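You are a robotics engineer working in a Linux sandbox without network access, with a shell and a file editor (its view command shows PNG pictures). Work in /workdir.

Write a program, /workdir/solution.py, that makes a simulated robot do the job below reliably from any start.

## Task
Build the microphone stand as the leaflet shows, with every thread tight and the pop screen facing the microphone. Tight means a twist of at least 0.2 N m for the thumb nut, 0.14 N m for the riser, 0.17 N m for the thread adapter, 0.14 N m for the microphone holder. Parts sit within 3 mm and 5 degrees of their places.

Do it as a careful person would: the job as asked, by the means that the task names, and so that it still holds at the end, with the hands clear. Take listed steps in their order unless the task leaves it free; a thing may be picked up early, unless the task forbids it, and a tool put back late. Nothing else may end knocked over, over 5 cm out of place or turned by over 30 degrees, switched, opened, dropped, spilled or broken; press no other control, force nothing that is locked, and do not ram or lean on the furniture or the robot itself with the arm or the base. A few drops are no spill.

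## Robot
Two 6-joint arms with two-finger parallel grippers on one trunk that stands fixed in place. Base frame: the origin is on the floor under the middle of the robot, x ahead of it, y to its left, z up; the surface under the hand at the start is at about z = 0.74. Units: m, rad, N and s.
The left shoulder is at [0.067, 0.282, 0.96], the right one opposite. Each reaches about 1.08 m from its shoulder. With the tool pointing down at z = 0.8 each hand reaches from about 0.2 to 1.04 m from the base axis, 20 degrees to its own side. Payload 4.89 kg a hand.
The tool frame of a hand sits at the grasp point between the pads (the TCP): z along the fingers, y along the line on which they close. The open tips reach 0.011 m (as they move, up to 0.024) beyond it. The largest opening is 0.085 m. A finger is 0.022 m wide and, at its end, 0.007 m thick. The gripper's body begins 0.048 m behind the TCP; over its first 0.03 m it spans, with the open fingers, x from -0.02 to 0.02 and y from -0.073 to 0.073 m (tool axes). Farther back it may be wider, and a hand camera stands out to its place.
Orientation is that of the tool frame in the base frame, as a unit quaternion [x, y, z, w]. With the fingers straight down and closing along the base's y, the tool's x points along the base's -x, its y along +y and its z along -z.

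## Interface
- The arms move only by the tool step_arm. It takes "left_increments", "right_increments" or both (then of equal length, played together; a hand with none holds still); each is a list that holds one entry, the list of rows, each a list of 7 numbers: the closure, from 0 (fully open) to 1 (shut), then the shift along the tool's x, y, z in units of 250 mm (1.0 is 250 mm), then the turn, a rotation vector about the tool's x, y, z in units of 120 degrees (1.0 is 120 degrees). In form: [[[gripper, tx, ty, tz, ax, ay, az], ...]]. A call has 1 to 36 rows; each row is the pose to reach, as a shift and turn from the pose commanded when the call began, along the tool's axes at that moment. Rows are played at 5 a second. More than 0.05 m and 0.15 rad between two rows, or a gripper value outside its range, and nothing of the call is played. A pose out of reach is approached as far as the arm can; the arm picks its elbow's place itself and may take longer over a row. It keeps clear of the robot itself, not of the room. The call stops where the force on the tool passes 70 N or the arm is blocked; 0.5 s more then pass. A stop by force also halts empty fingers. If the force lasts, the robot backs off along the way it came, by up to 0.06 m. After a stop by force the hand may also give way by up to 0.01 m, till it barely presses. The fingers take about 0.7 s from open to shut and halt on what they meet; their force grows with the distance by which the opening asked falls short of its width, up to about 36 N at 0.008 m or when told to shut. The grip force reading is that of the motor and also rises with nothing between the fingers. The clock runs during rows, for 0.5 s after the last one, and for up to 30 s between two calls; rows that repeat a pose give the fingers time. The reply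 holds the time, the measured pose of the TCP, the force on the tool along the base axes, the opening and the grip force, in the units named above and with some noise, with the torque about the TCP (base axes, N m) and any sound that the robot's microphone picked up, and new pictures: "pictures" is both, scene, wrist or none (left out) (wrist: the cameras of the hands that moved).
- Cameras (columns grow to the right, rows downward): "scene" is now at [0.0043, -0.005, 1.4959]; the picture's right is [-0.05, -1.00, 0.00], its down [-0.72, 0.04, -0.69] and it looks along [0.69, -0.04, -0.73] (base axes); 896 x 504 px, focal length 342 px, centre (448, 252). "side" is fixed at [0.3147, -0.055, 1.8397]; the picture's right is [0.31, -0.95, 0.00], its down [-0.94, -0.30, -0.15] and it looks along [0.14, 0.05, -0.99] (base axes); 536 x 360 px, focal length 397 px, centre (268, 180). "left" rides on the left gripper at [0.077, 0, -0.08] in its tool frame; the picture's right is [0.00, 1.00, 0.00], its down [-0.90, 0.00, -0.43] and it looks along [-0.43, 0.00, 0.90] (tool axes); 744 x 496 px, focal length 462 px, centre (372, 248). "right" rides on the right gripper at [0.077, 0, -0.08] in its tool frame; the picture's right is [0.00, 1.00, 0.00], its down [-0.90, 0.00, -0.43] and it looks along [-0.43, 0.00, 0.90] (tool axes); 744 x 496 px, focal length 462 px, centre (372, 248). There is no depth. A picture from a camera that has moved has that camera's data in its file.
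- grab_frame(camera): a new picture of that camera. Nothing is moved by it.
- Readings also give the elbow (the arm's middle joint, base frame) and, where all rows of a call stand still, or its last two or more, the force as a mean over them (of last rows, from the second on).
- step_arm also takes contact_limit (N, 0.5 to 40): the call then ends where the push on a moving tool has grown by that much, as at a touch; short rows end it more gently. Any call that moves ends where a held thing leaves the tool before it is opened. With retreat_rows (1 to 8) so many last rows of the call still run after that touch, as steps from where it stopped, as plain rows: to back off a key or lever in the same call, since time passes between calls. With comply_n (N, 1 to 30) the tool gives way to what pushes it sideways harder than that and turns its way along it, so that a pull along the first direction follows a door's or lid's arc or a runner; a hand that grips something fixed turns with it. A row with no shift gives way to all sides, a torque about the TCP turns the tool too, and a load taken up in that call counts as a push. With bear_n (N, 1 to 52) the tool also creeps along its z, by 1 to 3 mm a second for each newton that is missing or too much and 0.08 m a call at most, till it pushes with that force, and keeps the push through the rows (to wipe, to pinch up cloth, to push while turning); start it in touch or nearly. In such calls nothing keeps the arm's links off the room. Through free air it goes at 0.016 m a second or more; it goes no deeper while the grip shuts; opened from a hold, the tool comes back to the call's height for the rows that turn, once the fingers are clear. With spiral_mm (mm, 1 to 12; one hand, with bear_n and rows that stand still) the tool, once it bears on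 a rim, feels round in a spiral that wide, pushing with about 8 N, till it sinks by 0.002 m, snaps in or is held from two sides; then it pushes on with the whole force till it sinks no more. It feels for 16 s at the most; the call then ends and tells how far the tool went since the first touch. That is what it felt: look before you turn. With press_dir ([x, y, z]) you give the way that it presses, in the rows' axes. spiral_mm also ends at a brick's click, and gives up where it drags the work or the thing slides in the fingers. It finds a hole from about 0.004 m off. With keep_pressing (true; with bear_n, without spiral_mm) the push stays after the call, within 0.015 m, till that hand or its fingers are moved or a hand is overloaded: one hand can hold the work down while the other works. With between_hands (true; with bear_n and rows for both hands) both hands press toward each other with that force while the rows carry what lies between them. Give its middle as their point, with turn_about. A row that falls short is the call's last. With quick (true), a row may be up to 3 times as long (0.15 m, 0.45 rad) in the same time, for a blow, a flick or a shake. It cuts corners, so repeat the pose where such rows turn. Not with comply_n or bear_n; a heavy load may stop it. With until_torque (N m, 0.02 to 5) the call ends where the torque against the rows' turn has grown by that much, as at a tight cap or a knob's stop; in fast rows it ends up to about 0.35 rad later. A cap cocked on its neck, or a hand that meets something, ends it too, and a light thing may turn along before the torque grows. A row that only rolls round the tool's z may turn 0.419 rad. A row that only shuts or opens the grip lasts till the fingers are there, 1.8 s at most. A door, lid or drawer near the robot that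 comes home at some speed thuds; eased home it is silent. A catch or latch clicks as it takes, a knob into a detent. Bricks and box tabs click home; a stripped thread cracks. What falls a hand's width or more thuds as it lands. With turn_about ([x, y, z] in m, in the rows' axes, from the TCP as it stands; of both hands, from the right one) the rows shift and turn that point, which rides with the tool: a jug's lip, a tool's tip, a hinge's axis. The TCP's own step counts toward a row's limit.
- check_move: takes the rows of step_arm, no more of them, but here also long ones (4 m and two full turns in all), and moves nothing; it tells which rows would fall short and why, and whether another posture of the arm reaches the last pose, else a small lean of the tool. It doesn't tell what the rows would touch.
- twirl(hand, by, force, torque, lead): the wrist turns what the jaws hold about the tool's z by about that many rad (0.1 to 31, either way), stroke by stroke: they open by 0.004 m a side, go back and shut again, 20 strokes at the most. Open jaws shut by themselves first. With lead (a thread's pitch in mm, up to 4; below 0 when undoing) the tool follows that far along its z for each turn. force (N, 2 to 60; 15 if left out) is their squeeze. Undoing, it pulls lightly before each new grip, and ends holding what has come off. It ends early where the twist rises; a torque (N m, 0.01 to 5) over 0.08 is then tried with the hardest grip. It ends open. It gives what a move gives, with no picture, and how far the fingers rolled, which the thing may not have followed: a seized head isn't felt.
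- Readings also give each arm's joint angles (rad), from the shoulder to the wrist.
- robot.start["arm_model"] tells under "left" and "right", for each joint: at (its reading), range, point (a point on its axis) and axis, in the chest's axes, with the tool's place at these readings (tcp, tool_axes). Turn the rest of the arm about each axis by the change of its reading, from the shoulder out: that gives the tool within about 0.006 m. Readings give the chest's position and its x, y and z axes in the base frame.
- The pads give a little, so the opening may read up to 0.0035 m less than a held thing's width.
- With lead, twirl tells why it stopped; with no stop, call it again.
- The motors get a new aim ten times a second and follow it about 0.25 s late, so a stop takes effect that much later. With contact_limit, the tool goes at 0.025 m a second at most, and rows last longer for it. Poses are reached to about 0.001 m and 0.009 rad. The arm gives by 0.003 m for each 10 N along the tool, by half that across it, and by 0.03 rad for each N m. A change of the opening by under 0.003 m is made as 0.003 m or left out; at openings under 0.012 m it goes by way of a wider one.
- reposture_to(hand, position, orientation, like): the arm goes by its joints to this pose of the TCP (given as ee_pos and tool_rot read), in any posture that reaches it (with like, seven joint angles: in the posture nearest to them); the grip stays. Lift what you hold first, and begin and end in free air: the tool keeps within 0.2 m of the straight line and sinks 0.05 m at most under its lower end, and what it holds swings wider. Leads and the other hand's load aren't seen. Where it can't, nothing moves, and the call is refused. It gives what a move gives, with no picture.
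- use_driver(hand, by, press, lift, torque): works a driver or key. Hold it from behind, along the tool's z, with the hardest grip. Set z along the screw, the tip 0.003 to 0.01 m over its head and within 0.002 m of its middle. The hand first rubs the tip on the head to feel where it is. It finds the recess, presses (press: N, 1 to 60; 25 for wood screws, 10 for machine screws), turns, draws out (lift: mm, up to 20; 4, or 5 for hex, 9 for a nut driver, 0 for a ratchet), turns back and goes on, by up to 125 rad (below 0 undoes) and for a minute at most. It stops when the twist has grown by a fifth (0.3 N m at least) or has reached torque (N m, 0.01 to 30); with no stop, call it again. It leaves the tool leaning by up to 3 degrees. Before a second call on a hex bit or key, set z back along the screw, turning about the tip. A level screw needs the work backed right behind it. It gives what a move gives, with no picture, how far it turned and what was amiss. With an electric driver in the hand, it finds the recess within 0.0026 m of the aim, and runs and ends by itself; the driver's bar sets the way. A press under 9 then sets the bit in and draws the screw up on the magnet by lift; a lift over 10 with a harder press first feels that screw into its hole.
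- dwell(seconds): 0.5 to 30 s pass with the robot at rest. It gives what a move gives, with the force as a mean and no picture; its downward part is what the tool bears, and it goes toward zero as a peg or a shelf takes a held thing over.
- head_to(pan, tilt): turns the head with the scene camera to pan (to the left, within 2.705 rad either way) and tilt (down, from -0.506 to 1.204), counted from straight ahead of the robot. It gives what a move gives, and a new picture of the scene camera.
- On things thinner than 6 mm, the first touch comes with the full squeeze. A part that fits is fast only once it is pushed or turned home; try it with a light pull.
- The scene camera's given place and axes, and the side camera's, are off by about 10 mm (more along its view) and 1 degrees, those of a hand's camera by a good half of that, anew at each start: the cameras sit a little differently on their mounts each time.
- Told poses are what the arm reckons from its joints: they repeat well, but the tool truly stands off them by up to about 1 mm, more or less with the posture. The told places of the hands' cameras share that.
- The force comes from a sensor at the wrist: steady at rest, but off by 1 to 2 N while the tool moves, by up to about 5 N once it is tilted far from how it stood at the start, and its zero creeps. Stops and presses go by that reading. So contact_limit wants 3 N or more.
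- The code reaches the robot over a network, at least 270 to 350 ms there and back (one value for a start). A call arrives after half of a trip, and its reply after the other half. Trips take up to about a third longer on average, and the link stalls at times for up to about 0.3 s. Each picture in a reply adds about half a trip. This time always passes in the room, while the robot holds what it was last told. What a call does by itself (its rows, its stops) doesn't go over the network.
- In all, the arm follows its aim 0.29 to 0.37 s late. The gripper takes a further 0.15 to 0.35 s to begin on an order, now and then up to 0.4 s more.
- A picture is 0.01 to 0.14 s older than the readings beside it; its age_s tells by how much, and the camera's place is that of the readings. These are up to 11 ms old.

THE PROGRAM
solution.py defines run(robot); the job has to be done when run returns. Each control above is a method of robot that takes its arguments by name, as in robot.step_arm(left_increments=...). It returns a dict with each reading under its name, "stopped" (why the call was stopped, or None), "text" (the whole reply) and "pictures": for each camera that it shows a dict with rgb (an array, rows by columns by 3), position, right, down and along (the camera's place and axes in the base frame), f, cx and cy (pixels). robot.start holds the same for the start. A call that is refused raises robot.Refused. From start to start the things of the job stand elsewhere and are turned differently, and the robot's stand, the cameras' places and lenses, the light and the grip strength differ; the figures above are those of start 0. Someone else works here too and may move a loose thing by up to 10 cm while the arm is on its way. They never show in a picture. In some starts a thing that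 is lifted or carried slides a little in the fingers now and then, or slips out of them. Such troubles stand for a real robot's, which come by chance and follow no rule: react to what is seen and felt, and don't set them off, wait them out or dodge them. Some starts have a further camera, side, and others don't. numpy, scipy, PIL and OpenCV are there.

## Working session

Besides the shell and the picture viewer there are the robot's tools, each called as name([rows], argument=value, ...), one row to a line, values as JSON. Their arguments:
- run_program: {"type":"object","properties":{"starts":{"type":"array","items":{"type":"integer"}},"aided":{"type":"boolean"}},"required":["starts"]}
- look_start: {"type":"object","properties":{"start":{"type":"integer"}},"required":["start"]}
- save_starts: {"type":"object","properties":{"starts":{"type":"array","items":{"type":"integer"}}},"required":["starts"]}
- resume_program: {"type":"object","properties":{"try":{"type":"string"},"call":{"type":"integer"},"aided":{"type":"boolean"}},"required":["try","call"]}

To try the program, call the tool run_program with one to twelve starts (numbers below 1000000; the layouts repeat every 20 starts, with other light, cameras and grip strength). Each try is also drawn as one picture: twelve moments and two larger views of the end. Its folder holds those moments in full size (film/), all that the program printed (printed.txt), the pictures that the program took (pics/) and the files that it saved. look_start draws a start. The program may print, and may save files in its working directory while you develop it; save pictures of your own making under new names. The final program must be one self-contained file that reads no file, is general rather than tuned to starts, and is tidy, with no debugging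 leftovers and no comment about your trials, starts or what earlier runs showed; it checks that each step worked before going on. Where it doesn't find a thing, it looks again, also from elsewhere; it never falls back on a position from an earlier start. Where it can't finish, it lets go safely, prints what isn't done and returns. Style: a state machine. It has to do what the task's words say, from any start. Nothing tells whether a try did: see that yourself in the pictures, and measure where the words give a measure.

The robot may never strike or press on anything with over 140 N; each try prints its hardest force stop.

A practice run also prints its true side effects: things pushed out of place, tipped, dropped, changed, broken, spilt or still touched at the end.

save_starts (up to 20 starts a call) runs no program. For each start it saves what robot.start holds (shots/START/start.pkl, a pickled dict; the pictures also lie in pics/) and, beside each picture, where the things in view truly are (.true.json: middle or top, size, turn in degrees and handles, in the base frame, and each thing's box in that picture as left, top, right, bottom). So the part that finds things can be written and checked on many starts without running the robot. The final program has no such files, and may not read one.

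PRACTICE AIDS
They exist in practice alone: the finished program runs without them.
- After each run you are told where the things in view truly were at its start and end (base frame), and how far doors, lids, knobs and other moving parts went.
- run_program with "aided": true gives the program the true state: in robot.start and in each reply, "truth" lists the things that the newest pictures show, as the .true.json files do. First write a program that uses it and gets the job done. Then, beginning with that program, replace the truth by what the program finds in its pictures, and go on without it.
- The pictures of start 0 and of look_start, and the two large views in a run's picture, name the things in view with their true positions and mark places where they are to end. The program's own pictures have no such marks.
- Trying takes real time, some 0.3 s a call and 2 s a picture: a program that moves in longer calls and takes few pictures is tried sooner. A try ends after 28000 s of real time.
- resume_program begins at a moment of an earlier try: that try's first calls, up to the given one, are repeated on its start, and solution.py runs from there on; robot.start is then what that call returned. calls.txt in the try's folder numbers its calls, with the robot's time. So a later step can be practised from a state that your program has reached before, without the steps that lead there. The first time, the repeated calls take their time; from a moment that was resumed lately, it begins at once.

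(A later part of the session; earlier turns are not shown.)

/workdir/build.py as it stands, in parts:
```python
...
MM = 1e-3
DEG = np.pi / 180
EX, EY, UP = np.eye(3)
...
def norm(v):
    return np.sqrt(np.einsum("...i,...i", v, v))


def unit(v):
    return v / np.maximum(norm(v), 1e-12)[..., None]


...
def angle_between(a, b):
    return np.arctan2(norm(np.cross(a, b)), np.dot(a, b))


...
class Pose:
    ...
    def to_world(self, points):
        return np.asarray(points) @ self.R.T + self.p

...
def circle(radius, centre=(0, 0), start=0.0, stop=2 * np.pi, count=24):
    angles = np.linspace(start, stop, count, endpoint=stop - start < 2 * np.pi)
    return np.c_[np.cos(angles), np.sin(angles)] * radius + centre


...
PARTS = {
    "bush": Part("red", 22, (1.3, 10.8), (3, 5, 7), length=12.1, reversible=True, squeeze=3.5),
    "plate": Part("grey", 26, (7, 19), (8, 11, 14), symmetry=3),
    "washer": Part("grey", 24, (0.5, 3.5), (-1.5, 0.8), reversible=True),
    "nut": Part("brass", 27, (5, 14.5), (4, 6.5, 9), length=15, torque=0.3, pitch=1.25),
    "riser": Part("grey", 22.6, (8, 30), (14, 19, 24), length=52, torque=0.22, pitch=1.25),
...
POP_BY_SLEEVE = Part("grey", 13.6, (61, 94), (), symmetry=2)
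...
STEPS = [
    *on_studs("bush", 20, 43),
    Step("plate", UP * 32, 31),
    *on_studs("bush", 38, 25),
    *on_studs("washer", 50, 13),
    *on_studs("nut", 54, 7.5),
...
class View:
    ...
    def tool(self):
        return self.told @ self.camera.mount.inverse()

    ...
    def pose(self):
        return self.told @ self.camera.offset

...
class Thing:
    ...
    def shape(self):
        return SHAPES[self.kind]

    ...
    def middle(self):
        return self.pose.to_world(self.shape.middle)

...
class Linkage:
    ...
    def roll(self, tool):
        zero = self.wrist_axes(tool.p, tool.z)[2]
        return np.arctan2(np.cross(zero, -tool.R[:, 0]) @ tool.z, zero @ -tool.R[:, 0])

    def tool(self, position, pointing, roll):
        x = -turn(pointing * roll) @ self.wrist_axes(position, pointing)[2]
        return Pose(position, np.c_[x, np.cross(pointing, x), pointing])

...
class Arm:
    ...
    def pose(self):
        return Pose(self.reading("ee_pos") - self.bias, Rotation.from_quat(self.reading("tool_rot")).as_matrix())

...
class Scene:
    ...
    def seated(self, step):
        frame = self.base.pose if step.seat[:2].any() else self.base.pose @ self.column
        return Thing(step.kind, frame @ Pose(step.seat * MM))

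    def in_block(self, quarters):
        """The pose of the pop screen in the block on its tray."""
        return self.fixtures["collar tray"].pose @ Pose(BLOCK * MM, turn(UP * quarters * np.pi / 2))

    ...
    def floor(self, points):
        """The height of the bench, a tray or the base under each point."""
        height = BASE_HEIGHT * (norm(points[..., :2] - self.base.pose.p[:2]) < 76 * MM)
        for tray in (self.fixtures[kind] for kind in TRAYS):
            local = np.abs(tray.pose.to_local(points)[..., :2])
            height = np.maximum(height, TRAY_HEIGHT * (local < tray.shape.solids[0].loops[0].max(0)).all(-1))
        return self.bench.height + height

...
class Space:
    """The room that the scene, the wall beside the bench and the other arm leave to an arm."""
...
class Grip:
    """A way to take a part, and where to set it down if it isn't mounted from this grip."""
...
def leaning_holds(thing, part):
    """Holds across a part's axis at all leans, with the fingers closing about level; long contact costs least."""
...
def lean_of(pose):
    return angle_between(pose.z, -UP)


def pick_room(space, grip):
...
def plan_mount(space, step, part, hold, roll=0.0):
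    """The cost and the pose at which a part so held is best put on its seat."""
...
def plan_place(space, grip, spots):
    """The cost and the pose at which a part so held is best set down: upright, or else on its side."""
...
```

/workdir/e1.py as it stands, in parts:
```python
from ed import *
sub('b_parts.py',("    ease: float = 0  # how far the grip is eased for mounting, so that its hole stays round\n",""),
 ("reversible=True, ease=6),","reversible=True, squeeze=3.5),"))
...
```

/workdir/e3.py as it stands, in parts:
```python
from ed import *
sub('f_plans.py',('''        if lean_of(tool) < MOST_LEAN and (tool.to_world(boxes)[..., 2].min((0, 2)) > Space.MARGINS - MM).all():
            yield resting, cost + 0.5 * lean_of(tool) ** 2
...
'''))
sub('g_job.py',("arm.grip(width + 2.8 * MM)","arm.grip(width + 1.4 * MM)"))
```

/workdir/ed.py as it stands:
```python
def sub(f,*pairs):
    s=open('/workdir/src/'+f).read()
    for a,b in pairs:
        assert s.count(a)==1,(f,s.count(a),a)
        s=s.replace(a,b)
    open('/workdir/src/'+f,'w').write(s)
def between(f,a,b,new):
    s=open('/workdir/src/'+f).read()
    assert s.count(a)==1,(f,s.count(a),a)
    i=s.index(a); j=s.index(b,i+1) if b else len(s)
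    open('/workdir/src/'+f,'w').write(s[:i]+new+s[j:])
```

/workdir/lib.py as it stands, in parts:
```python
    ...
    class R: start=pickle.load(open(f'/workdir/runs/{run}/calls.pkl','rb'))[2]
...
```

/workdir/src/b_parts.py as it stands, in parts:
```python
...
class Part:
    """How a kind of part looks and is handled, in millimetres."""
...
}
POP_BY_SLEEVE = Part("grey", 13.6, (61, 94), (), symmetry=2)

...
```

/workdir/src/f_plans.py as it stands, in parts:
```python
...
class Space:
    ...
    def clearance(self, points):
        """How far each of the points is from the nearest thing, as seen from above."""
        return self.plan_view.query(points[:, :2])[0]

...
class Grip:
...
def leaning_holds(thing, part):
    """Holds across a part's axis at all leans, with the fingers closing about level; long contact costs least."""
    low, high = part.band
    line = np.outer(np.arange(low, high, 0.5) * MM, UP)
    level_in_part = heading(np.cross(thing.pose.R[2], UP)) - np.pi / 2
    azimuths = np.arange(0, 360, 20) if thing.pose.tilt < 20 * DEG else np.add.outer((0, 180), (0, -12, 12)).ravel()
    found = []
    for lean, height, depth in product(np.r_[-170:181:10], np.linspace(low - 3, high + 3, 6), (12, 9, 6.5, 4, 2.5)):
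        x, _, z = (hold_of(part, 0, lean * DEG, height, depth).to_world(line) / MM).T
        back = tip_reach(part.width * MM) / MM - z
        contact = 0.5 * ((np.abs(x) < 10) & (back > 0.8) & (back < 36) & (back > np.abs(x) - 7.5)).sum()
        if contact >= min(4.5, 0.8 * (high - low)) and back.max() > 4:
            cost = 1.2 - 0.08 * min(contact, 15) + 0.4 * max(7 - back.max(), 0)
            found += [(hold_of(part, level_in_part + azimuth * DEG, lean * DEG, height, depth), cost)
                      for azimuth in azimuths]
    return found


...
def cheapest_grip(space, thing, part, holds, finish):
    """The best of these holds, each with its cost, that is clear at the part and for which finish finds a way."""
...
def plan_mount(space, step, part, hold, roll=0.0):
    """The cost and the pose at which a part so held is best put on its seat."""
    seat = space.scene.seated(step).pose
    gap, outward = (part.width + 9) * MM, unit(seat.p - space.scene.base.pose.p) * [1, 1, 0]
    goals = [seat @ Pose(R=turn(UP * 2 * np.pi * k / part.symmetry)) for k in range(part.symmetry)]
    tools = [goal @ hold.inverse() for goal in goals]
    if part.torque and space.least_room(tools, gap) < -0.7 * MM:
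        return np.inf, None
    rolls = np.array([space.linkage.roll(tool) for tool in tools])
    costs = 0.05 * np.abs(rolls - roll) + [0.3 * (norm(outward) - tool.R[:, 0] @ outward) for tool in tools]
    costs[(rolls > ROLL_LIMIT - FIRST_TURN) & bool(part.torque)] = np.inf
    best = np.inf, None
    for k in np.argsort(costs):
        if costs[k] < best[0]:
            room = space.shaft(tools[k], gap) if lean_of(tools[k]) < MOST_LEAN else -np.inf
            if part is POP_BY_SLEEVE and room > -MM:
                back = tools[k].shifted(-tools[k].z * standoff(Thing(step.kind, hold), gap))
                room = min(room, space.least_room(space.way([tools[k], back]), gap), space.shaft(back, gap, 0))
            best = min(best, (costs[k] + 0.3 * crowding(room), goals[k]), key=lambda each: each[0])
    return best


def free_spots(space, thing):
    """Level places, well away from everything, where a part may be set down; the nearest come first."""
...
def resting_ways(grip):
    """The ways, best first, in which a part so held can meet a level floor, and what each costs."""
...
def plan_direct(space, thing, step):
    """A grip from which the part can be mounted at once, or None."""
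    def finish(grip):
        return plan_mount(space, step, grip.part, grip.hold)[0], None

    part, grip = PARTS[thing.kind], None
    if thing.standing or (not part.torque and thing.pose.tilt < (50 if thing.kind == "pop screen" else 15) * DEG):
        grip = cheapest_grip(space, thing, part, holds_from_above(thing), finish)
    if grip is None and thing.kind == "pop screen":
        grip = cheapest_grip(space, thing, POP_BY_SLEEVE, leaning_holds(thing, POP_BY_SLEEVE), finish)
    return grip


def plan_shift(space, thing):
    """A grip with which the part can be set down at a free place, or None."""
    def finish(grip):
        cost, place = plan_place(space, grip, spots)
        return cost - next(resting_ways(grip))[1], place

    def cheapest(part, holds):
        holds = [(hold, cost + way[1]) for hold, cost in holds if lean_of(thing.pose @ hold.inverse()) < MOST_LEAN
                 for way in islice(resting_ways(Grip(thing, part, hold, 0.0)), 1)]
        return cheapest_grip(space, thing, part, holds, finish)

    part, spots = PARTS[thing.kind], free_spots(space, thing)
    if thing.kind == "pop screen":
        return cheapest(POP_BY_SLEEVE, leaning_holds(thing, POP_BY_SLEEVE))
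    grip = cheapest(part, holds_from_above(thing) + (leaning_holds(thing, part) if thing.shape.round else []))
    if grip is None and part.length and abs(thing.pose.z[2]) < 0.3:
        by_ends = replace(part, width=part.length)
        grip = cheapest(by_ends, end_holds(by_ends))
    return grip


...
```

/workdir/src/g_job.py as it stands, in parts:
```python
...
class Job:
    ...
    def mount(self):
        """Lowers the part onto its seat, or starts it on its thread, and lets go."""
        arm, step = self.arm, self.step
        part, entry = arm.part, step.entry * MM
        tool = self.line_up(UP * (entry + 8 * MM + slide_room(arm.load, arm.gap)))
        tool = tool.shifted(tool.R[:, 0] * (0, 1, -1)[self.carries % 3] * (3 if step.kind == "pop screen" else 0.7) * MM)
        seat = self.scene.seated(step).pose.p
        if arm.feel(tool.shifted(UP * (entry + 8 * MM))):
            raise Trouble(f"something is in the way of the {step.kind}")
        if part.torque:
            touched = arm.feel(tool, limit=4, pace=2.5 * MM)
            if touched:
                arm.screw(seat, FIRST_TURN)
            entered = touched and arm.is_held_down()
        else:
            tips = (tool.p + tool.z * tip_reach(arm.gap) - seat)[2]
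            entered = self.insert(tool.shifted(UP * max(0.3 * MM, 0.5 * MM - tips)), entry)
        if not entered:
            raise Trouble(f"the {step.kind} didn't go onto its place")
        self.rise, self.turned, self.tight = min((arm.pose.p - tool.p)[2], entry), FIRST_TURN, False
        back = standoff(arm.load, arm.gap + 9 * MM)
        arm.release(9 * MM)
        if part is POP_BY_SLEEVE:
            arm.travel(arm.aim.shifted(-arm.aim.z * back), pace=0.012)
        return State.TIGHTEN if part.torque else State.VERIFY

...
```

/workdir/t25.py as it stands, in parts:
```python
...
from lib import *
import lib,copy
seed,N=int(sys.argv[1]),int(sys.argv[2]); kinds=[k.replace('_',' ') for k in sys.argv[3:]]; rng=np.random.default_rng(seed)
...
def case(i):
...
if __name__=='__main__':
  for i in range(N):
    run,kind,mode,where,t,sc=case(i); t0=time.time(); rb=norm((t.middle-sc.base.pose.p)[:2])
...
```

```bash
cd /workdir && export OMP_NUM_THREADS=1 && cat > t26.py <<'E'
import sys; ids=list(map(int,sys.argv[1:])); sys.argv=['x','1','1','pop_screen']
from t25 import *
for i in ids:
    run,kind,mode,where,t,sc=case(i); step=STEPS[sc.done]
    print(i,run,'axis',t.pose.z,'at',t.pose.to_world(UP*.077),'socket dir',unit(sc.seated(step).pose.p-sc.base.pose.p),'block',sc.in_block(0).p)
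    for arm in ARMS[run]:
        sp=Space(sc,arm,[t]); C=Counter(); M={}
        for h,c in leaning_holds(t,POP_BY_SLEEVE):
            g=Grip(t,POP_BY_SLEEVE,h,.0226); l=round(lean_of(g.tool)/DEG)
            if l>62 or abs(g.tool.R[2,1])>.05: continue
            up=round(angle_between(h.z,-UP)/DEG)
            if up>62: continue
            cam='U' if g.tool.R[2,0]>0 else 'D'
            r=pick_room(sp,g); C[l,cam,r>-.7*MM]+=1
            if (l,cam) not in M: M[l,cam]=(round(float(plan_mount(sp,step,g.part,h)[0]),1),plan_place(sp,g,[])[0],round(arm.linkage.roll(g.tool),1))
        print('  ',arm.name,{k:(C[k+(True,)],C[k+(False,)],v) for k,v in M.items()})
E
python3 t26.py 2 3 4 5 6 8 11 13
```

```text
2 016_start21 axis [0.18 0.98 0.  ] at [ 0.84 -0.33  0.75] socket dir [-0.29  0.9   0.32] block [ 0.75 -0.25  0.75]
   left {(30, 'U'): (0, 28, (0.2, inf, np.float64(-2.0))), (40, 'U'): (0, 28, (0.1, np.float64(0.38077177473338575), np.float64(-2.0))), (50, 'U'): (0, 27, (0.1, inf, np.float64(-2.0))), (60, 'U'): (0, 27, (0.1, inf, np.float64(-2.1))), (60, 'D'): (0, 27, (inf, inf, np.float64(1.1))), (50, 'D'): (0, 27, (inf, inf, np.float64(1.1))), (40, 'D'): (0, 28, (0.6, np.float64(0.38077177473338575), np.float64(1.2))), (30, 'D'): (0, 28, (0.5, np.float64(0.5483113556160754), np.float64(1.2)))}
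   right {(30, 'U'): (0, 28, (inf, inf, np.float64(-1.3))), (40, 'U'): (0, 28, (inf, np.float64(0.38077177473338575), np.float64(-1.2))), (50, 'U'): (0, 27, (inf, np.float64(0.24369393582936685), np.float64(-1.1))), (60, 'U'): (0, 27, (0.1, np.float64(0.13707783890401884), np.float64(-0.9))), (60, 'D'): (0, 27, (inf, np.float64(0.13707783890401884), np.float64(2.2))), (50, 'D'): (0, 27, (inf, np.float64(0.24369393582936685), np.float64(2.1))), (40, 'D'): (0, 28, (inf, np.float64(0.38077177473338575), np.float64(2.0))), (30, 'D'): (0, 28, (inf, np.float64(0.5483113556160754), np.float64(1.9)))}
3 017_start44 axis [-0.02 -1.    0.  ] at [ 0.87 -0.26  0.75] socket dir [0.92 0.24 0.32] block [ 0.81 -0.26  0.75]
   left {(30, 'U'): (0, 28, (inf, inf, np.float64(0.9))), (40, 'U'): (0, 28, (inf, inf, np.float64(0.8))), (50, 'U'): (0, 27, (inf, inf, np.float64(0.7))), (60, 'U'): (0, 27, (inf, inf, np.float64(0.5))), (60, 'D'): (0, 27, (inf, inf, np.float64(-2.6))), (50, 'D'): (0, 27, (inf, inf, np.float64(-2.5))), (40, 'D'): (0, 28, (inf, inf, np.float64(-2.4))), (30, 'D'): (0, 28, (inf, inf, np.float64(-2.3)))}
   right {(30, 'U'): (0, 28, (inf, inf, np.float64(1.5))), (40, 'U'): (0, 28, (inf, np.float64(0.38077177473338575), np.float64(1.4))), (50, 'U'): (0, 27, (inf, np.float64(0.24369393582936685), np.float64(1.3))), (60, 'U'): (0, 27, (inf, np.float64(0.13707783890401884), np.float64(1.2))), (60, 'D'): (0, 27, (inf, np.float64(0.13707783890401884), np.float64(-1.9))), (50, 'D'): (0, 27, (inf, np.float64(0.24369393582936685), np.float64(-1.8))), (40, 'D'): (0, 28, (inf, np.float64(0.38077177473338575), np.float64(-1.7))), (30, 'D'): (0, 28, (inf, np.float64(0.5483113556160754), np.float64(-1.7)))}
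4 017_start49 axis [ 1.   -0.06  0.  ] at [ 0.72 -0.22  0.75] socket dir [ 0.28 -0.91  0.32] block [ 0.9  -0.25  0.75]
   left {(30, 'U'): (0, 28, (inf, inf, np.float64(-0.5))), (40, 'U'): (0, 28, (inf, inf, np.float64(-0.4))), (50, 'U'): (0, 27, (inf, inf, np.float64(-0.3))), (60, 'U'): (0, 27, (inf, inf, np.float64(-0.2))), (60, 'D'): (0, 27, (inf, inf, np.float64(2.9))), (50, 'D'): (0, 27, (inf, inf, np.float64(2.8))), (40, 'D'): (0, 28, (inf, inf, np.float64(2.8))), (30, 'D'): (0, 28, (inf, inf, np.float64(2.7)))}
   right {(30, 'U'): (0, 28, (0.3, inf, np.float64(0.1))), (40, 'U'): (0, 28, (0.2, np.float64(0.38077177473338575), np.float64(0.1))), (50, 'U'): (0, 27, (0.2, np.float64(0.24369393582936685), np.float64(0.1))), (60, 'U'): (0, 27, (0.1, np.float64(0.13707783890401884), np.float64(0.1))), (60, 'D'): (0, 27, (inf, np.float64(0.13707783890401884), np.float64(-3.1))), (50, 'D'): (0, 27, (inf, np.float64(0.24369393582936685), np.float64(-3.1))), (40, 'D'): (0, 28, (0.5, np.float64(0.38077177473338575), np.float64(-3.0))), (30, 'D'): (0, 28, (0.5, np.float64(0.5483113556160754), np.float64(-3.0)))}
5 016_start29 axis [-0.24 -0.97  0.  ] at [0.95 0.03 0.75] socket dir [ 0.27 -0.91  0.32] block [ 0.9  -0.25  0.75]
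   left {(30, 'U'): (0, 28, (inf, inf, np.float64(1.4))), (40, 'U'): (0, 28, (inf, inf, np.float64(1.3))), (50, 'U'): (0, 27, (inf, inf, np.float64(1.2))), (60, 'U'): (0, 27, (inf, inf, np.float64(1.1))), (60, 'D'): (0, 27, (inf, inf, np.float64(-2.0))), (50, 'D'): (0, 27, (inf, inf, np.float64(-1.9))), (40, 'D'): (0, 28, (inf, inf, np.float64(-1.8))), (30, 'D'): (0, 28, (inf, inf, np.float64(-1.7)))}
   right {(30, 'U'): (0, 28, (0.2, inf, np.float64(2.1))), (40, 'U'): (0, 28, (0.2, np.float64(0.38077177473338575), np.float64(2.1))), (50, 'U'): (0, 27, (0.2, np.float64(0.24369393582936685), np.float64(2.2))), (60, 'U'): (0, 27, (0.1, np.float64(0.13707783890401884), np.float64(2.2))), (60, 'D'): (0, 27, (inf, np.float64(0.13707783890401884), np.float64(-0.9))), (50, 'D'): (0, 27, (inf, np.float64(0.24369393582936685), np.float64(-1.0))), (40, 'D'): (0, 28, (0.5, np.float64(0.38077177473338575), np.float64(-1.0))), (30, 'D'): (0, 28, (0.5, np.float64(0.5483113556160754), np.float64(-1.0)))}
6 016_start25 axis [-0.71  0.7   0.  ] at [ 0.79 -0.14  0.76] socket dir [-0.16 -0.94  0.32] block [ 0.75 -0.19  0.75]
   left {(30, 'U'): (0, 28, (inf, inf, np.float64(-2.9))), (40, 'U'): (0, 28, (inf, inf, np.float64(-2.9))), (50, 'U'): (0, 27, (inf, inf, np.float64(-2.9))), (60, 'U'): (0, 27, (0.1, inf, np.float64(-3.0))), (60, 'D'): (0, 27, (inf, inf, np.float64(0.2))), (50, 'D'): (0, 27, (inf, inf, np.float64(0.2))), (40, 'D'): (0, 28, (inf, inf, np.float64(0.3))), (30, 'D'): (0, 28, (inf, np.float64(0.5483113556160754), np.float64(0.3)))}
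   right {(30, 'U'): (0, 28, (0.2, inf, np.float64(-2.1))), (40, 'U'): (0, 28, (0.2, np.float64(0.38077177473338575), np.float64(-2.1))), (50, 'U'): (0, 27, (0.1, np.float64(0.24369393582936685), np.float64(-2.1))), (60, 'U'): (0, 27, (0.1, np.float64(0.13707783890401884), np.float64(-2.2))), (60, 'D'): (0, 27, (inf, np.float64(0.13707783890401884), np.float64(0.9))), (50, 'D'): (0, 27, (inf, np.float64(0.24369393582936685), np.float64(1.0))), (40, 'D'): (0, 28, (0.6, np.float64(0.38077177473338575), np.float64(1.0))), (30, 'D'): (0, 28, (0.5, np.float64(0.5483113556160754), np.float64(1.0)))}
8 017_start23 axis [-0.19 -0.98  0.  ] at [ 0.68 -0.19  0.76] socket dir [ 0.94 -0.12  0.32] block [ 0.65 -0.15  0.75]
   left {(30, 'U'): (0, 28, (inf, inf, np.float64(1.0))), (40, 'U'): (0, 28, (inf, inf, np.float64(0.9))), (50, 'U'): (0, 27, (inf, inf, np.float64(0.8))), (60, 'U'): (0, 27, (inf, inf, np.float64(0.6))), (60, 'D'): (0, 27, (inf, inf, np.float64(-2.5))), (50, 'D'): (0, 27, (inf, inf, np.float64(-2.4))), (40, 'D'): (0, 28, (inf, inf, np.float64(-2.3))), (30, 'D'): (0, 28, (inf, inf, np.float64(-2.2)))}
   right {(30, 'U'): (0, 28, (inf, inf, np.float64(1.8))), (40, 'U'): (0, 28, (inf, np.float64(0.38077177473338575), np.float64(1.7))), (50, 'U'): (0, 27, (inf, np.float64(0.24369393582936685), np.float64(1.7))), (60, 'U'): (0, 27, (inf, np.float64(0.13707783890401884), np.float64(1.6))), (60, 'D'): (0, 27, (inf, np.float64(0.13707783890401884), np.float64(-1.5))), (50, 'D'): (0, 27, (inf, np.float64(0.24369393582936685), np.float64(-1.5))), (40, 'D'): (0, 28, (inf, np.float64(0.38077177473338575), np.float64(-1.4))), (30, 'D'): (0, 28, (inf, np.float64(0.5483113556160754), np.float64(-1.4)))}
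11 016_start32 axis [-0.94  0.35  0.  ] at [ 0.53 -0.12  0.75] socket dir [0.86 0.4  0.32] block [ 0.66 -0.25  0.75]
   left {(30, 'U'): (0, 28, (inf, inf, np.float64(2.8))), (40, 'U'): (0, 28, (inf, inf, np.float64(2.8))), (50, 'U'): (0, 27, (0.3, inf, np.float64(2.9))), (60, 'U'): (0, 27, (0.2, inf, np.float64(2.9))), (60, 'D'): (0, 27, (inf, inf, np.float64(-0.2))), (50, 'D'): (0, 27, (inf, inf, np.float64(-0.3))), (40, 'D'): (0, 28, (inf, inf, np.float64(-0.3))), (30, 'D'): (0, 28, (inf, inf, np.float64(-0.3)))}
   right {(30, 'U'): (0, 28, (inf, inf, np.float64(-2.4))), (40, 'U'): (0, 28, (inf, np.float64(0.38077177473338575), np.float64(-2.4))), (50, 'U'): (0, 27, (inf, np.float64(0.24369393582936685), np.float64(-2.4))), (60, 'U'): (0, 27, (inf, np.float64(0.13707783890401884), np.float64(-2.5))), (60, 'D'): (0, 27, (inf, np.float64(0.13707783890401884), np.float64(0.6))), (50, 'D'): (0, 27, (inf, np.float64(0.24369393582936685), np.float64(0.7))), (40, 'D'): (0, 28, (inf, np.float64(0.38077177473338575), np.float64(0.7))), (30, 'D'): (0, 28, (inf, np.float64(0.5483113556160754), np.float64(0.8)))}
13 017_start37 axis [0.9  0.43 0.  ] at [ 0.52 -0.37  0.76] socket dir [ 0.29 -0.9   0.32] block [ 0.6  -0.24  0.75]
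   left {(30, 'U'): (0, 28, (inf, inf, np.float64(-1.2))), (40, 'U'): (0, 28, (inf, inf, np.float64(-1.1))), (50, 'U'): (0, 27, (inf, inf, np.float64(-1.0))), (60, 'U'): (0, 27, (0.2, inf, np.float64(-0.8))), (60, 'D'): (0, 27, (inf, inf, np.float64(2.3))), (50, 'D'): (0, 27, (inf, inf, np.float64(2.2))), (40, 'D'): (0, 28, (inf, inf, np.float64(2.1))), (30, 'D'): (0, 28, (inf, inf, np.float64(2.0)))}
   right {(30, 'U'): (0, 28, (0.2, inf, np.float64(-0.5))), (40, 'U'): (0, 28, (0.2, np.float64(0.38077177473338575), np.float64(-0.4))), (50, 'U'): (0, 27, (0.2, np.float64(0.24369393582936685), np.float64(-0.3))), (60, 'U'): (0, 27, (0.1, np.float64(0.13707783890401884), np.float64(-0.2))), (60, 'D'): (0, 27, (inf, np.float64(0.13707783890401884), np.float64(2.9))), (50, 'D'): (0, 27, (inf, np.float64(0.24369393582936685), np.float64(2.8))), (40, 'D'): (0, 28, (0.5, np.float64(0.38077177473338575), np.float64(2.8))), (30, 'D'): (0, 28, (0.5, np.float64(0.5483113556160754), np.float64(2.7)))}
```

```bash
cd /workdir && export OMP_NUM_THREADS=1 && python3 - <<'E'
from ed import *
sub('f_plans.py',("""    found = []
    for lean, height, depth in product(np.r_[-170:181:10], np.linspace(low - 3, high + 3, 6), (12, 9, 6.5, 4, 2.5)):
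""","""    depths, found = (9, 4, 2, 0, -2) if part is POP_BY_SLEEVE else (12, 9, 6.5, 4), []
    for lean, height, depth in product(np.r_[-170:181:10], np.linspace(low - 3, high + 3, 6), depths):
"""))
E
cat > t27.py <<'E'
import sys; ids=list(map(int,sys.argv[1:])); sys.argv=['x','2','1']+'riser adapter holder bush nut windscreen microphone'.split()
from t25 import *
for i in ids:
    run,kind,mode,where,t,sc=case(i); step=STEPS[sc.done]; part=PARTS[kind]
    print(i,run,kind,'axis',t.pose.z,'at',t.middle,'base',sc.base.pose.p,'block',sc.in_block(0).p,sc.in_block(0).R[:,0],[(o.kind,o.middle[:2]) for o in sc.loose if o is not t])
    pop=[o for o in sc.loose if o.kind=='pop screen'][0]
    for th,part in ((t,part),(pop,POP_BY_SLEEVE)):
     for arm in ARMS[run]:
        sp=Space(sc,arm,[th]); C=Counter(); M={}; spots=free_spots(sp,th)
        for h,c in leaning_holds(th,part):
            g=Grip(th,part,h,(part.width+9)*MM); l=round(lean_of(g.tool)/DEG)
            if l>62 or abs(g.tool.R[2,1])>.05: continue
            w=list(resting_ways(g))
            if not w: continue
            if pick_room(sp,g)>-.7*MM:
                k=l,'U' if g.tool.R[2,0]>0 else 'D',tuple(round(x[0].tilt/DEG) for x in w); C[k]+=1
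                if k not in M: M[k]=round(float(plan_place(sp,g,spots)[0]),1)
        print('  ',th.kind,arm.name,len(spots),{k:(C[k],v) for k,v in M.items()})
E
(timeout 560 python3 t25.py 1 40 pop_screen > o1.txt 2>&1 &); timeout 560 python3 t27.py 5 12 19 9; cat o1.txt
```

```text
5 016_start27 windscreen axis [-0.  0. -1.] at [ 0.6  -0.15  0.76] base [ 0.57 -0.05  0.74] block [ 0.59 -0.27  0.75] [ 1.   -0.02 -0.  ] [('pop screen', array([ 0.59, -0.27]))]
   windscreen left 10 {}
   windscreen right 10 {}
   pop screen left 4 {(60, 'D', (0,)): (43, inf), (50, 'D', (0,)): (46, inf)}
   pop screen right 10 {(60, 'D', (0,)): (152, inf), (50, 'D', (0,)): (197, inf), (40, 'D', (0,)): (46, inf), (60, 'U', (0,)): (56, inf)}
12 017_start49 windscreen axis [-0.  0. -1.] at [0.79 0.05 0.76] base [ 0.72 -0.03  0.74] block [ 0.9  -0.25  0.75] [ 1. -0.  0.] [('pop screen', array([ 0.9 , -0.25]))]
   windscreen left 1 {(40, 'D', (90,)): (11, inf), (30, 'D', (90,)): (25, inf)}
   windscreen right 2 {}
   pop screen left 0 {}
   pop screen right 10 {(60, 'D', (0,)): (124, inf), (60, 'D', (0, 90)): (27, inf), (50, 'D', (0,)): (142, inf), (50, 'D', (0, 90)): (26, inf), (40, 'D', (0,)): (67, inf), (40, 'D', (0, 90)): (18, inf), (60, 'U', (0,)): (51, inf)}
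19 016_start33 windscreen axis [-0.94 -0.34  0.  ] at [ 0.76 -0.27  0.77] base [0.71 0.02 0.74] block [ 0.75 -0.22  0.75] [ 1.   -0.02  0.  ] [('pop screen', array([ 0.75, -0.22]))]
   windscreen left 3 {}
   windscreen right 10 {}
   pop screen left 3 {(60, 'D', (0,)): (67, inf), (60, 'D', (0, 90)): (12, 4.1), (50, 'D', (0,)): (102, inf), (50, 'D', (0, 90)): (8, 4.2), (40, 'D', (0,)): (51, inf), (60, 'U', (0,)): (35, inf), (60, 'U', (0, 90)): (13, 4.1)}
   pop screen right 10 {(60, 'D', (0,)): (191, inf), (60, 'D', (0, 90)): (12, 4.1), (50, 'D', (0,)): (220, inf), (50, 'D', (0, 90)): (8, 4.2), (40, 'D', (0,)): (86, inf), (60, 'U', (0,)): (55, inf)}
9 016_start33 holder axis [ 1.   -0.06  0.  ] at [ 0.77 -0.26  0.77] base [0.71 0.02 0.74] block [ 0.75 -0.22  0.75] [ 1.   -0.02  0.  ] [('microphone', array([ 0.64, -0.29])), ('windscreen', array([ 0.73, -0.32])), ('pop screen', array([ 0.75, -0.22]))]
   holder left 4 {}
   holder right 10 {}
   pop screen left 3 {(60, 'D', (0,)): (84, inf), (60, 'D', (0, 90)): (7, 4.1), (50, 'D', (0,)): (129, inf), (50, 'D', (0, 90)): (8, 4.2), (40, 'D', (0,)): (56, inf), (60, 'U', (0,)): (9, inf), (60, 'U', (0, 90)): (7, 4.1)}
   pop screen right 10 {(60, 'D', (0,)): (117, inf), (60, 'D', (0, 90)): (7, 4.1), (50, 'D', (0,)): (191, inf), (50, 'D', (0, 90)): (8, 4.2), (40, 'D', (0,)): (56, inf), (60, 'U', (0,)): (42, inf)}
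```

```bash
cd /workdir && sleep 420; cat o1.txt
```

```text
1 0 44 pop screen lie any [0.88 0.03] r237 l:pop14 c5.3 l16>90 | l:pop14 c4.0 l0>90 | l:pop14 c4.0 l0>90 | l:pop14 c4.0 l0>90 | l:pop14 c4.0 l0>90 | NOPLAN 207s
1 1 46 pop screen lie any [ 0.81 -0.16] r198 r:pop14 c0.3 l30 3s
1 2 21 pop screen lie any [ 0.85 -0.29] r294 r:pop14 c0.8 l30>0 | r:pop6 c0.3 l0 10s
1 3 44 pop screen lie any [ 0.87 -0.29] r353 NOPLAN 8s
1 4 49 pop screen lie any [ 0.76 -0.22] r196 r:pop14 c1.2 l30 3s
1 5 29 pop screen lie any [ 0.94 -0.01] r218 r:pop14 c0.5 l30 NOROUTE 2s
1 6 25 pop screen lie any [ 0.76 -0.11] r214 r:pop14 c4.3 l10>90 | r:pop14 c0.5 l30 15s
1 7 27 pop screen lie any [ 0.66 -0.17] r156 r:pop14 c1.1 l30 3s
1 8 23 pop screen lie any [ 0.67 -0.23] r293 r:pop14 c1.6 l30>0 | r:pop6 c0.3 l0 12s
1 9 37 pop screen lie any [ 0.49 -0.18] r168 r:pop14 c1.1 l32 6s
1 10 36 pop screen lie any [ 0.75 -0.12] r299 r:pop14 c1.7 l30 7s
1 11 32 pop screen lie any [ 0.49 -0.11] r100 NOPLAN 8s
1 12 29 pop screen lie any [0.87 0.02] r159 r:pop14 c0.5 l40 7s
1 13 37 pop screen lie any [ 0.56 -0.35] r353 r:pop14 c0.7 l30 3s
1 14 32 pop screen lie any [ 0.71 -0.16] r193 r:pop14 c0.8 l30>0 | r:pop6 c0.4 l0 9s
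1 15 37 pop screen lie any [ 0.57 -0.09] r149 r:pop14 c0.5 l30 3s
1 16 49 pop screen lie any [ 0.96 -0.12] r261 NOPLAN 18s
1 17 25 pop screen lie any [ 0.7 -0.3] r319 r:pop14 c1.0 l30 4s
1 18 42 pop screen lie any [ 0.79 -0.17] r208 r:pop14 c4.1 l10>90 | r:pop14 c0.8 l30>0 | r:pop6 c0.4 l0 16s
1 19 35 pop screen lie any [ 0.66 -0.26] r325 r:pop14 c1.3 l40>0 | r:pop6 c0.4 l0 13s
1 20 38 pop screen lie any [ 0.63 -0.08] r106 NOPLAN 8s
1 21 49 pop screen lie any [ 0.83 -0.08] r125 r:pop14 c0.9 l32 4s
1 22 31 pop screen lie any [ 0.64 -0.1 ] r105 r:pop14 c0.9 l32 6s
1 23 23 pop screen lie any [ 0.59 -0.25] r311 r:pop14 c0.8 l30>0 | r:pop6 c0.3 l0 11s
1 24 23 pop screen lie any [ 0.74 -0.23] r328 r:pop14 c0.7 l30>0 | r:pop6 c0.3 l0 7s
1 25 46 pop screen lie any [ 0.8  -0.05] r142 l:pop14 c0.7 l30 7s
1 26 27 pop screen lie any [ 0.49 -0.24] r212 r:pop14 c0.6 l30 2s
1 27 29 pop screen lie any [ 0.87 -0.29] r302 NOPLAN 45s
1 28 49 pop screen lie any [ 0.88 -0.11] r179 NOPLAN 103s
```

```bash
cd /workdir && export OMP_NUM_THREADS=1 && pkill -f t25.py; cat > t26.py <<'E'
import sys; ids=list(map(int,sys.argv[1:])); sys.argv=['x','1','1','pop_screen']
from t25 import *
ims=[]
for i in ids:
    run,kind,mode,where,t,sc=case(i); step=STEPS[sc.done]
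    print(i,run,'axis',t.pose.z,'at',t.pose.to_world(UP*.077),'floor',sc.floor(t.pose.to_world(UP*.077)),'socket dir',unit(sc.seated(step).pose.p-sc.base.pose.p),'block',sc.in_block(0).p,sc.bench.low,sc.bench.high)
    im=np.full((500,500,3),255,np.uint8)
    for o in sc.things:
        for p in o.skin: cv2.circle(im,(int(250-(p[1]+.05)*450),int(250-(p[0]-.7)*450)),0,(0,0,255) if o is t else (0,0,0) if p[2]>.755 else (190,190,190),-1)
    ims.append(im)
    for arm in ARMS[run]:
        sp=Space(sc,arm,[t]); C=Counter(); M={}; spots=free_spots(sp,t)
        for h,c in leaning_holds(t,POP_BY_SLEEVE):
            g=Grip(t,POP_BY_SLEEVE,h,.0226); l=round(lean_of(g.tool)/DEG)
            if l>62 or abs(g.tool.R[2,1])>.05: continue
            up=round(angle_between(h.z,-UP)/DEG)
            cam='U' if g.tool.R[2,0]>0 else 'D'
            if pick_room(sp,g)>-.7*MM:
                C[up,cam]+=1
                if (up,cam) not in M: M[up,cam]=(round(float(plan_mount(sp,step,g.part,h)[0]),1),round(float(plan_place(sp,g,spots)[0]),1))
        print('  ',arm.name,len(spots),{k:(C[k],*v) for k,v in M.items()},flush=True)
cv2.imwrite('v.png',np.vstack([np.hstack(ims[:3]),np.hstack(ims[3:6])]))
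E
timeout 570 python3 t26.py 3 11 16 20 27 28
```

```text
3 017_start44 axis [-0.02 -1.    0.  ] at [ 0.87 -0.26  0.75] floor 0.740133243678536 socket dir [0.92 0.24 0.32] block [ 0.81 -0.26  0.75] [ 0.5  -0.62] [1.24 0.57]
   left 2 {}
   right 10 {}
11 016_start32 axis [-0.94  0.35  0.  ] at [ 0.53 -0.12  0.75] floor 0.7402621430485442 socket dir [0.86 0.4  0.32] block [ 0.66 -0.25  0.75] [ 0.35 -0.62] [1.14 0.57]
   left 5 {}
   right 10 {}
16 017_start49 axis [ 0.38 -0.93  0.  ] at [ 0.95 -0.08  0.75] floor 0.7392206984374166 socket dir [ 0.28 -0.91  0.32] block [ 0.9  -0.25  0.75] [ 0.59 -0.62] [1.2  0.57]
   left 1 {(130, 'D'): (6, inf, inf), (130, 'U'): (6, inf, inf)}
   right 10 {}
20 017_start38 axis [0.8  0.61 0.  ] at [ 0.6  -0.1   0.75] floor 0.7416357517512998 socket dir [-0.37 -0.87  0.32] block [ 0.65 -0.25  0.75] [ 0.34 -0.62] [1.13 0.57]
   left 10 {}
   right 10 {}
27 016_start29 axis [ 0.79 -0.62  0.  ] at [ 0.84 -0.27  0.76] floor 0.7496248137137957 socket dir [ 0.27 -0.91  0.32] block [ 0.9  -0.25  0.75] [ 0.6  -0.62] [1.22 0.57]
   left 1 {}
   right 10 {(120, 'D'): (3, inf, inf), (110, 'D'): (4, inf, inf), (100, 'D'): (6, inf, inf), (80, 'U'): (2, inf, inf), (70, 'U'): (2, inf, inf), (70, 'D'): (2, inf, inf), (80, 'D'): (2, inf, inf), (100, 'U'): (6, inf, inf), (110, 'U'): (4, inf, inf), (120, 'U'): (3, inf, inf), (130, 'U'): (2, inf, inf)}
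28 017_start49 axis [0.83 0.56 0.  ] at [ 0.85 -0.13  0.75] floor 0.7392206984374166 socket dir [ 0.28 -0.91  0.32] block [ 0.9  -0.25  0.75] [ 0.59 -0.62] [1.2  0.57]
   left 0 {}
   right 10 {(130, 'D'): (3, inf, inf), (120, 'D'): (24, inf, inf), (110, 'D'): (19, inf, inf), (100, 'D'): (17, inf, inf), (90, 'D'): (20, inf, inf), (80, 'U'): (16, inf, inf), (80, 'D'): (16, inf, inf), (100, 'U'): (17, inf, inf), (110, 'U'): (19, inf, inf), (120, 'U'): (24, inf, inf), (130, 'U'): (18, inf, inf), (140, 'U'): (18, inf, inf)}
```

View /workdir/v.png

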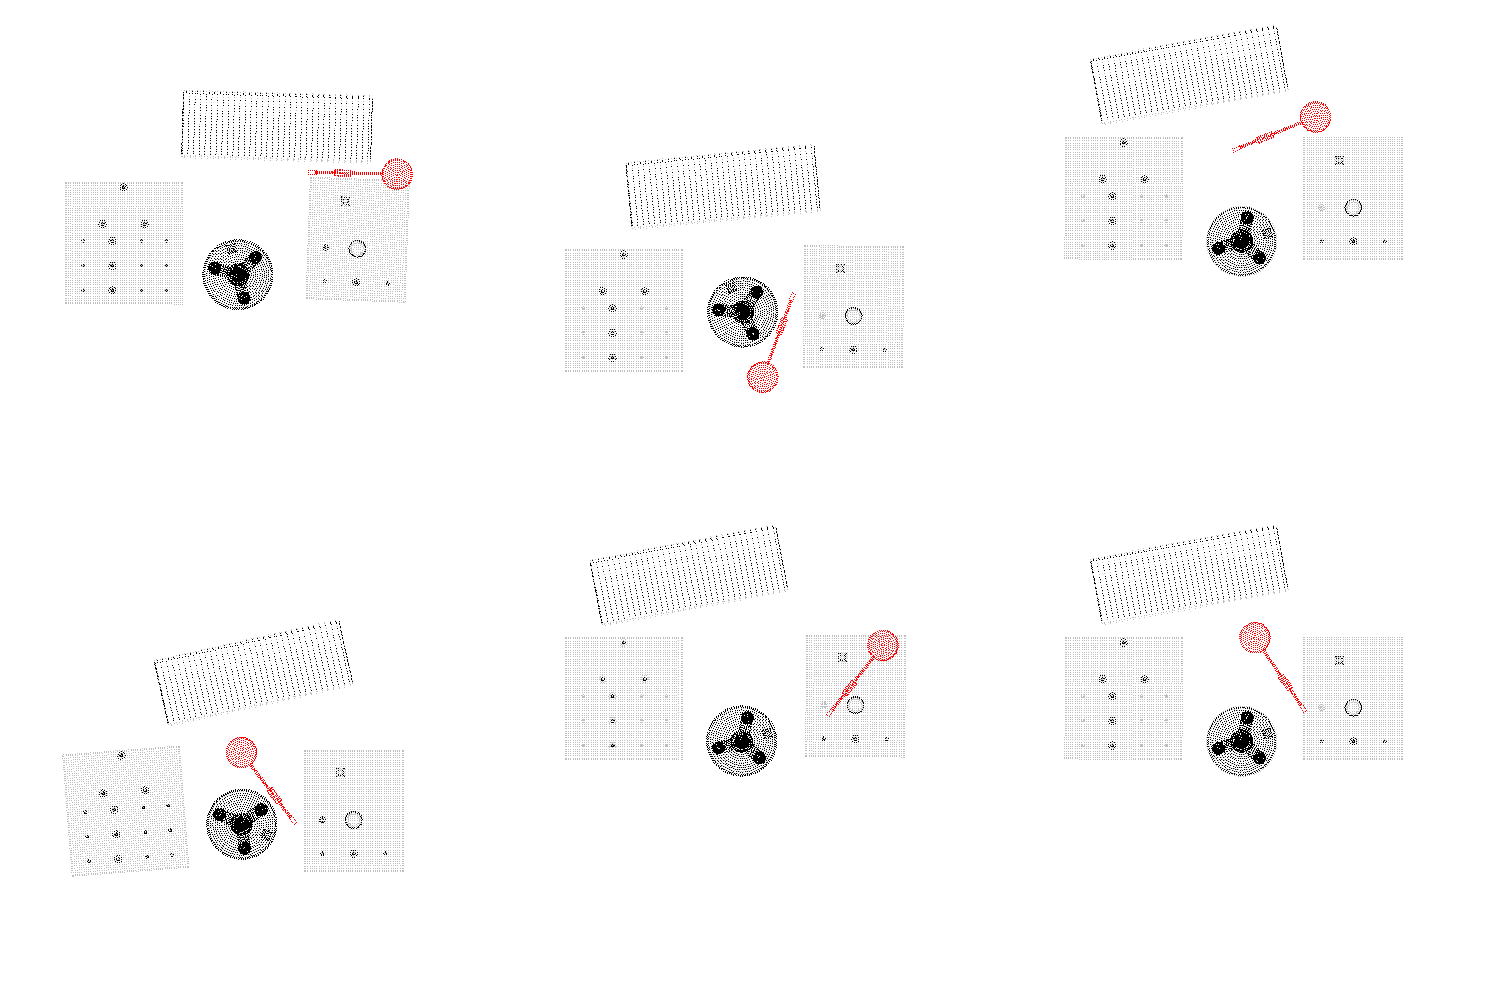

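```bash
cd /workdir && export OMP_NUM_THREADS=1 && grep -n "POP_BY_SLEEVE" src/*.py && python3 - <<'E'
from ed import *
sub('b_parts.py',('POP_BY_SLEEVE = Part("grey", 13.6, (61, 94), (), symmetry=2)',
'POP_FROM_THE_SIDE = (Part("grey", 13.6, (61, 94), (), symmetry=2), Part("grey", 5.8, (104, 150), (), symmetry=2))'))
sub('f_plans.py',
("if part is POP_BY_SLEEVE else (12","if part in POP_FROM_THE_SIDE else (12"),
("if part is POP_BY_SLEEVE and room","if part in POP_FROM_THE_SIDE and room"),
("""    if grip is None and thing.kind == "pop screen":
        grip = cheapest_grip(space, thing, POP_BY_SLEEVE, leaning_holds(thing, POP_BY_SLEEVE), finish)
""","""    for part in POP_FROM_THE_SIDE * (thing.kind == "pop screen"):
        grip = grip or cheapest_grip(space, thing, part, leaning_holds(thing, part), finish)
"""),
("""        return cheapest(POP_BY_SLEEVE, leaning_holds(thing, POP_BY_SLEEVE))
""","""        return next(filter(None, (cheapest(part, leaning_holds(thing, part)) for part in POP_FROM_THE_SIDE)), None)
"""),
("""    found = []
    for k in np.argsort(norm(spots - thing.middle) - 2 * np.minimum(clearance, 0.06)):
        if len(found) < 10 and clearance[k] > 0.025 and all(norm(spots[k] - spot) > 0.05 for spot in found):
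""","""    found, apart = [], max(0.05, 0.8 * thing.shape.reach)
    for k in np.argsort(norm(spots - thing.middle) - 2 * np.minimum(clearance, 0.06)):
        if len(found) < 10 and clearance[k] > 0.025 and all(norm(spots[k] - spot) > apart for spot in found):
"""))
sub('g_job.py',("if part is POP_BY_SLEEVE:","if part in POP_FROM_THE_SIDE:"))
E
cat >> t25.py <<'E'
E
sed -i 's/  for i in range(N):/  for i in (range(N) if not os.environ.get("IDS") else map(int,os.environ["IDS"].split())):/; s/^import lib,copy/import lib,copy,os/' t25.py
(IDS="0 3 5 11" timeout 560 python3 t25.py 1 40 pop_screen > o1.txt 2>&1 &); IDS="16 20 27 28" timeout 560 python3 t25.py 1 40 pop_screen > o2.txt 2>&1; sleep 30; cat o1.txt o2.txt
```

```text
src/b_parts.py:144:POP_BY_SLEEVE = Part("grey", 13.6, (61, 94), (), symmetry=2)
src/f_plans.py:329:    depths, found = (9, 4, 2, 0, -2) if part is POP_BY_SLEEVE else (12, 9, 6.5, 4), []
src/f_plans.py:405:            if part is POP_BY_SLEEVE and room > -MM:
src/f_plans.py:490:        grip = cheapest_grip(space, thing, POP_BY_SLEEVE, leaning_holds(thing, POP_BY_SLEEVE), finish)
src/f_plans.py:507:        return cheapest(POP_BY_SLEEVE, leaning_holds(thing, POP_BY_SLEEVE))
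src/g_job.py:331:        if part is POP_BY_SLEEVE:
1 16 49 pop screen lie any [ 0.96 -0.12] r261 r:pop6 c5.1 l23>90 | r:pop14 c0.5 l30 22s
1 20 38 pop screen lie any [ 0.63 -0.08] r106 r:pop6 c1.5 l32 7s
1 27 29 pop screen lie any [ 0.87 -0.29] r302 r:pop6 c1.6 l32 11s
1 28 49 pop screen lie any [ 0.88 -0.11] r179 r:pop6 c4.0 l10>90 | r:pop14 c0.5 l30 59s
```

```bash
cd /workdir && sleep 200; cat o1.txt; pgrep -f t25
```

```text
1 0 44 pop screen lie any [0.88 0.03] r237 l:pop14 c5.3 l16>90 | l:pop14 c4.0 l0>90 | l:pop14 c4.0 l0>90 | l:pop14 c4.5 l16>90 | l:pop14 c4.1 l10>90 | l:pop14 c4.1 l10>90 | LOOP 180s
1 3 44 pop screen lie any [ 0.87 -0.29] r353 r:pop6 c3.2 l41>0 | r:pop6 c0.4 l0 26s
1 5 29 pop screen lie any [ 0.94 -0.01] r218 r:pop14 c0.5 l30 NOROUTE 2s
1 11 32 pop screen lie any [ 0.49 -0.11] r100 l:pop6 c0.8 l40 NOROUTE 15s
```

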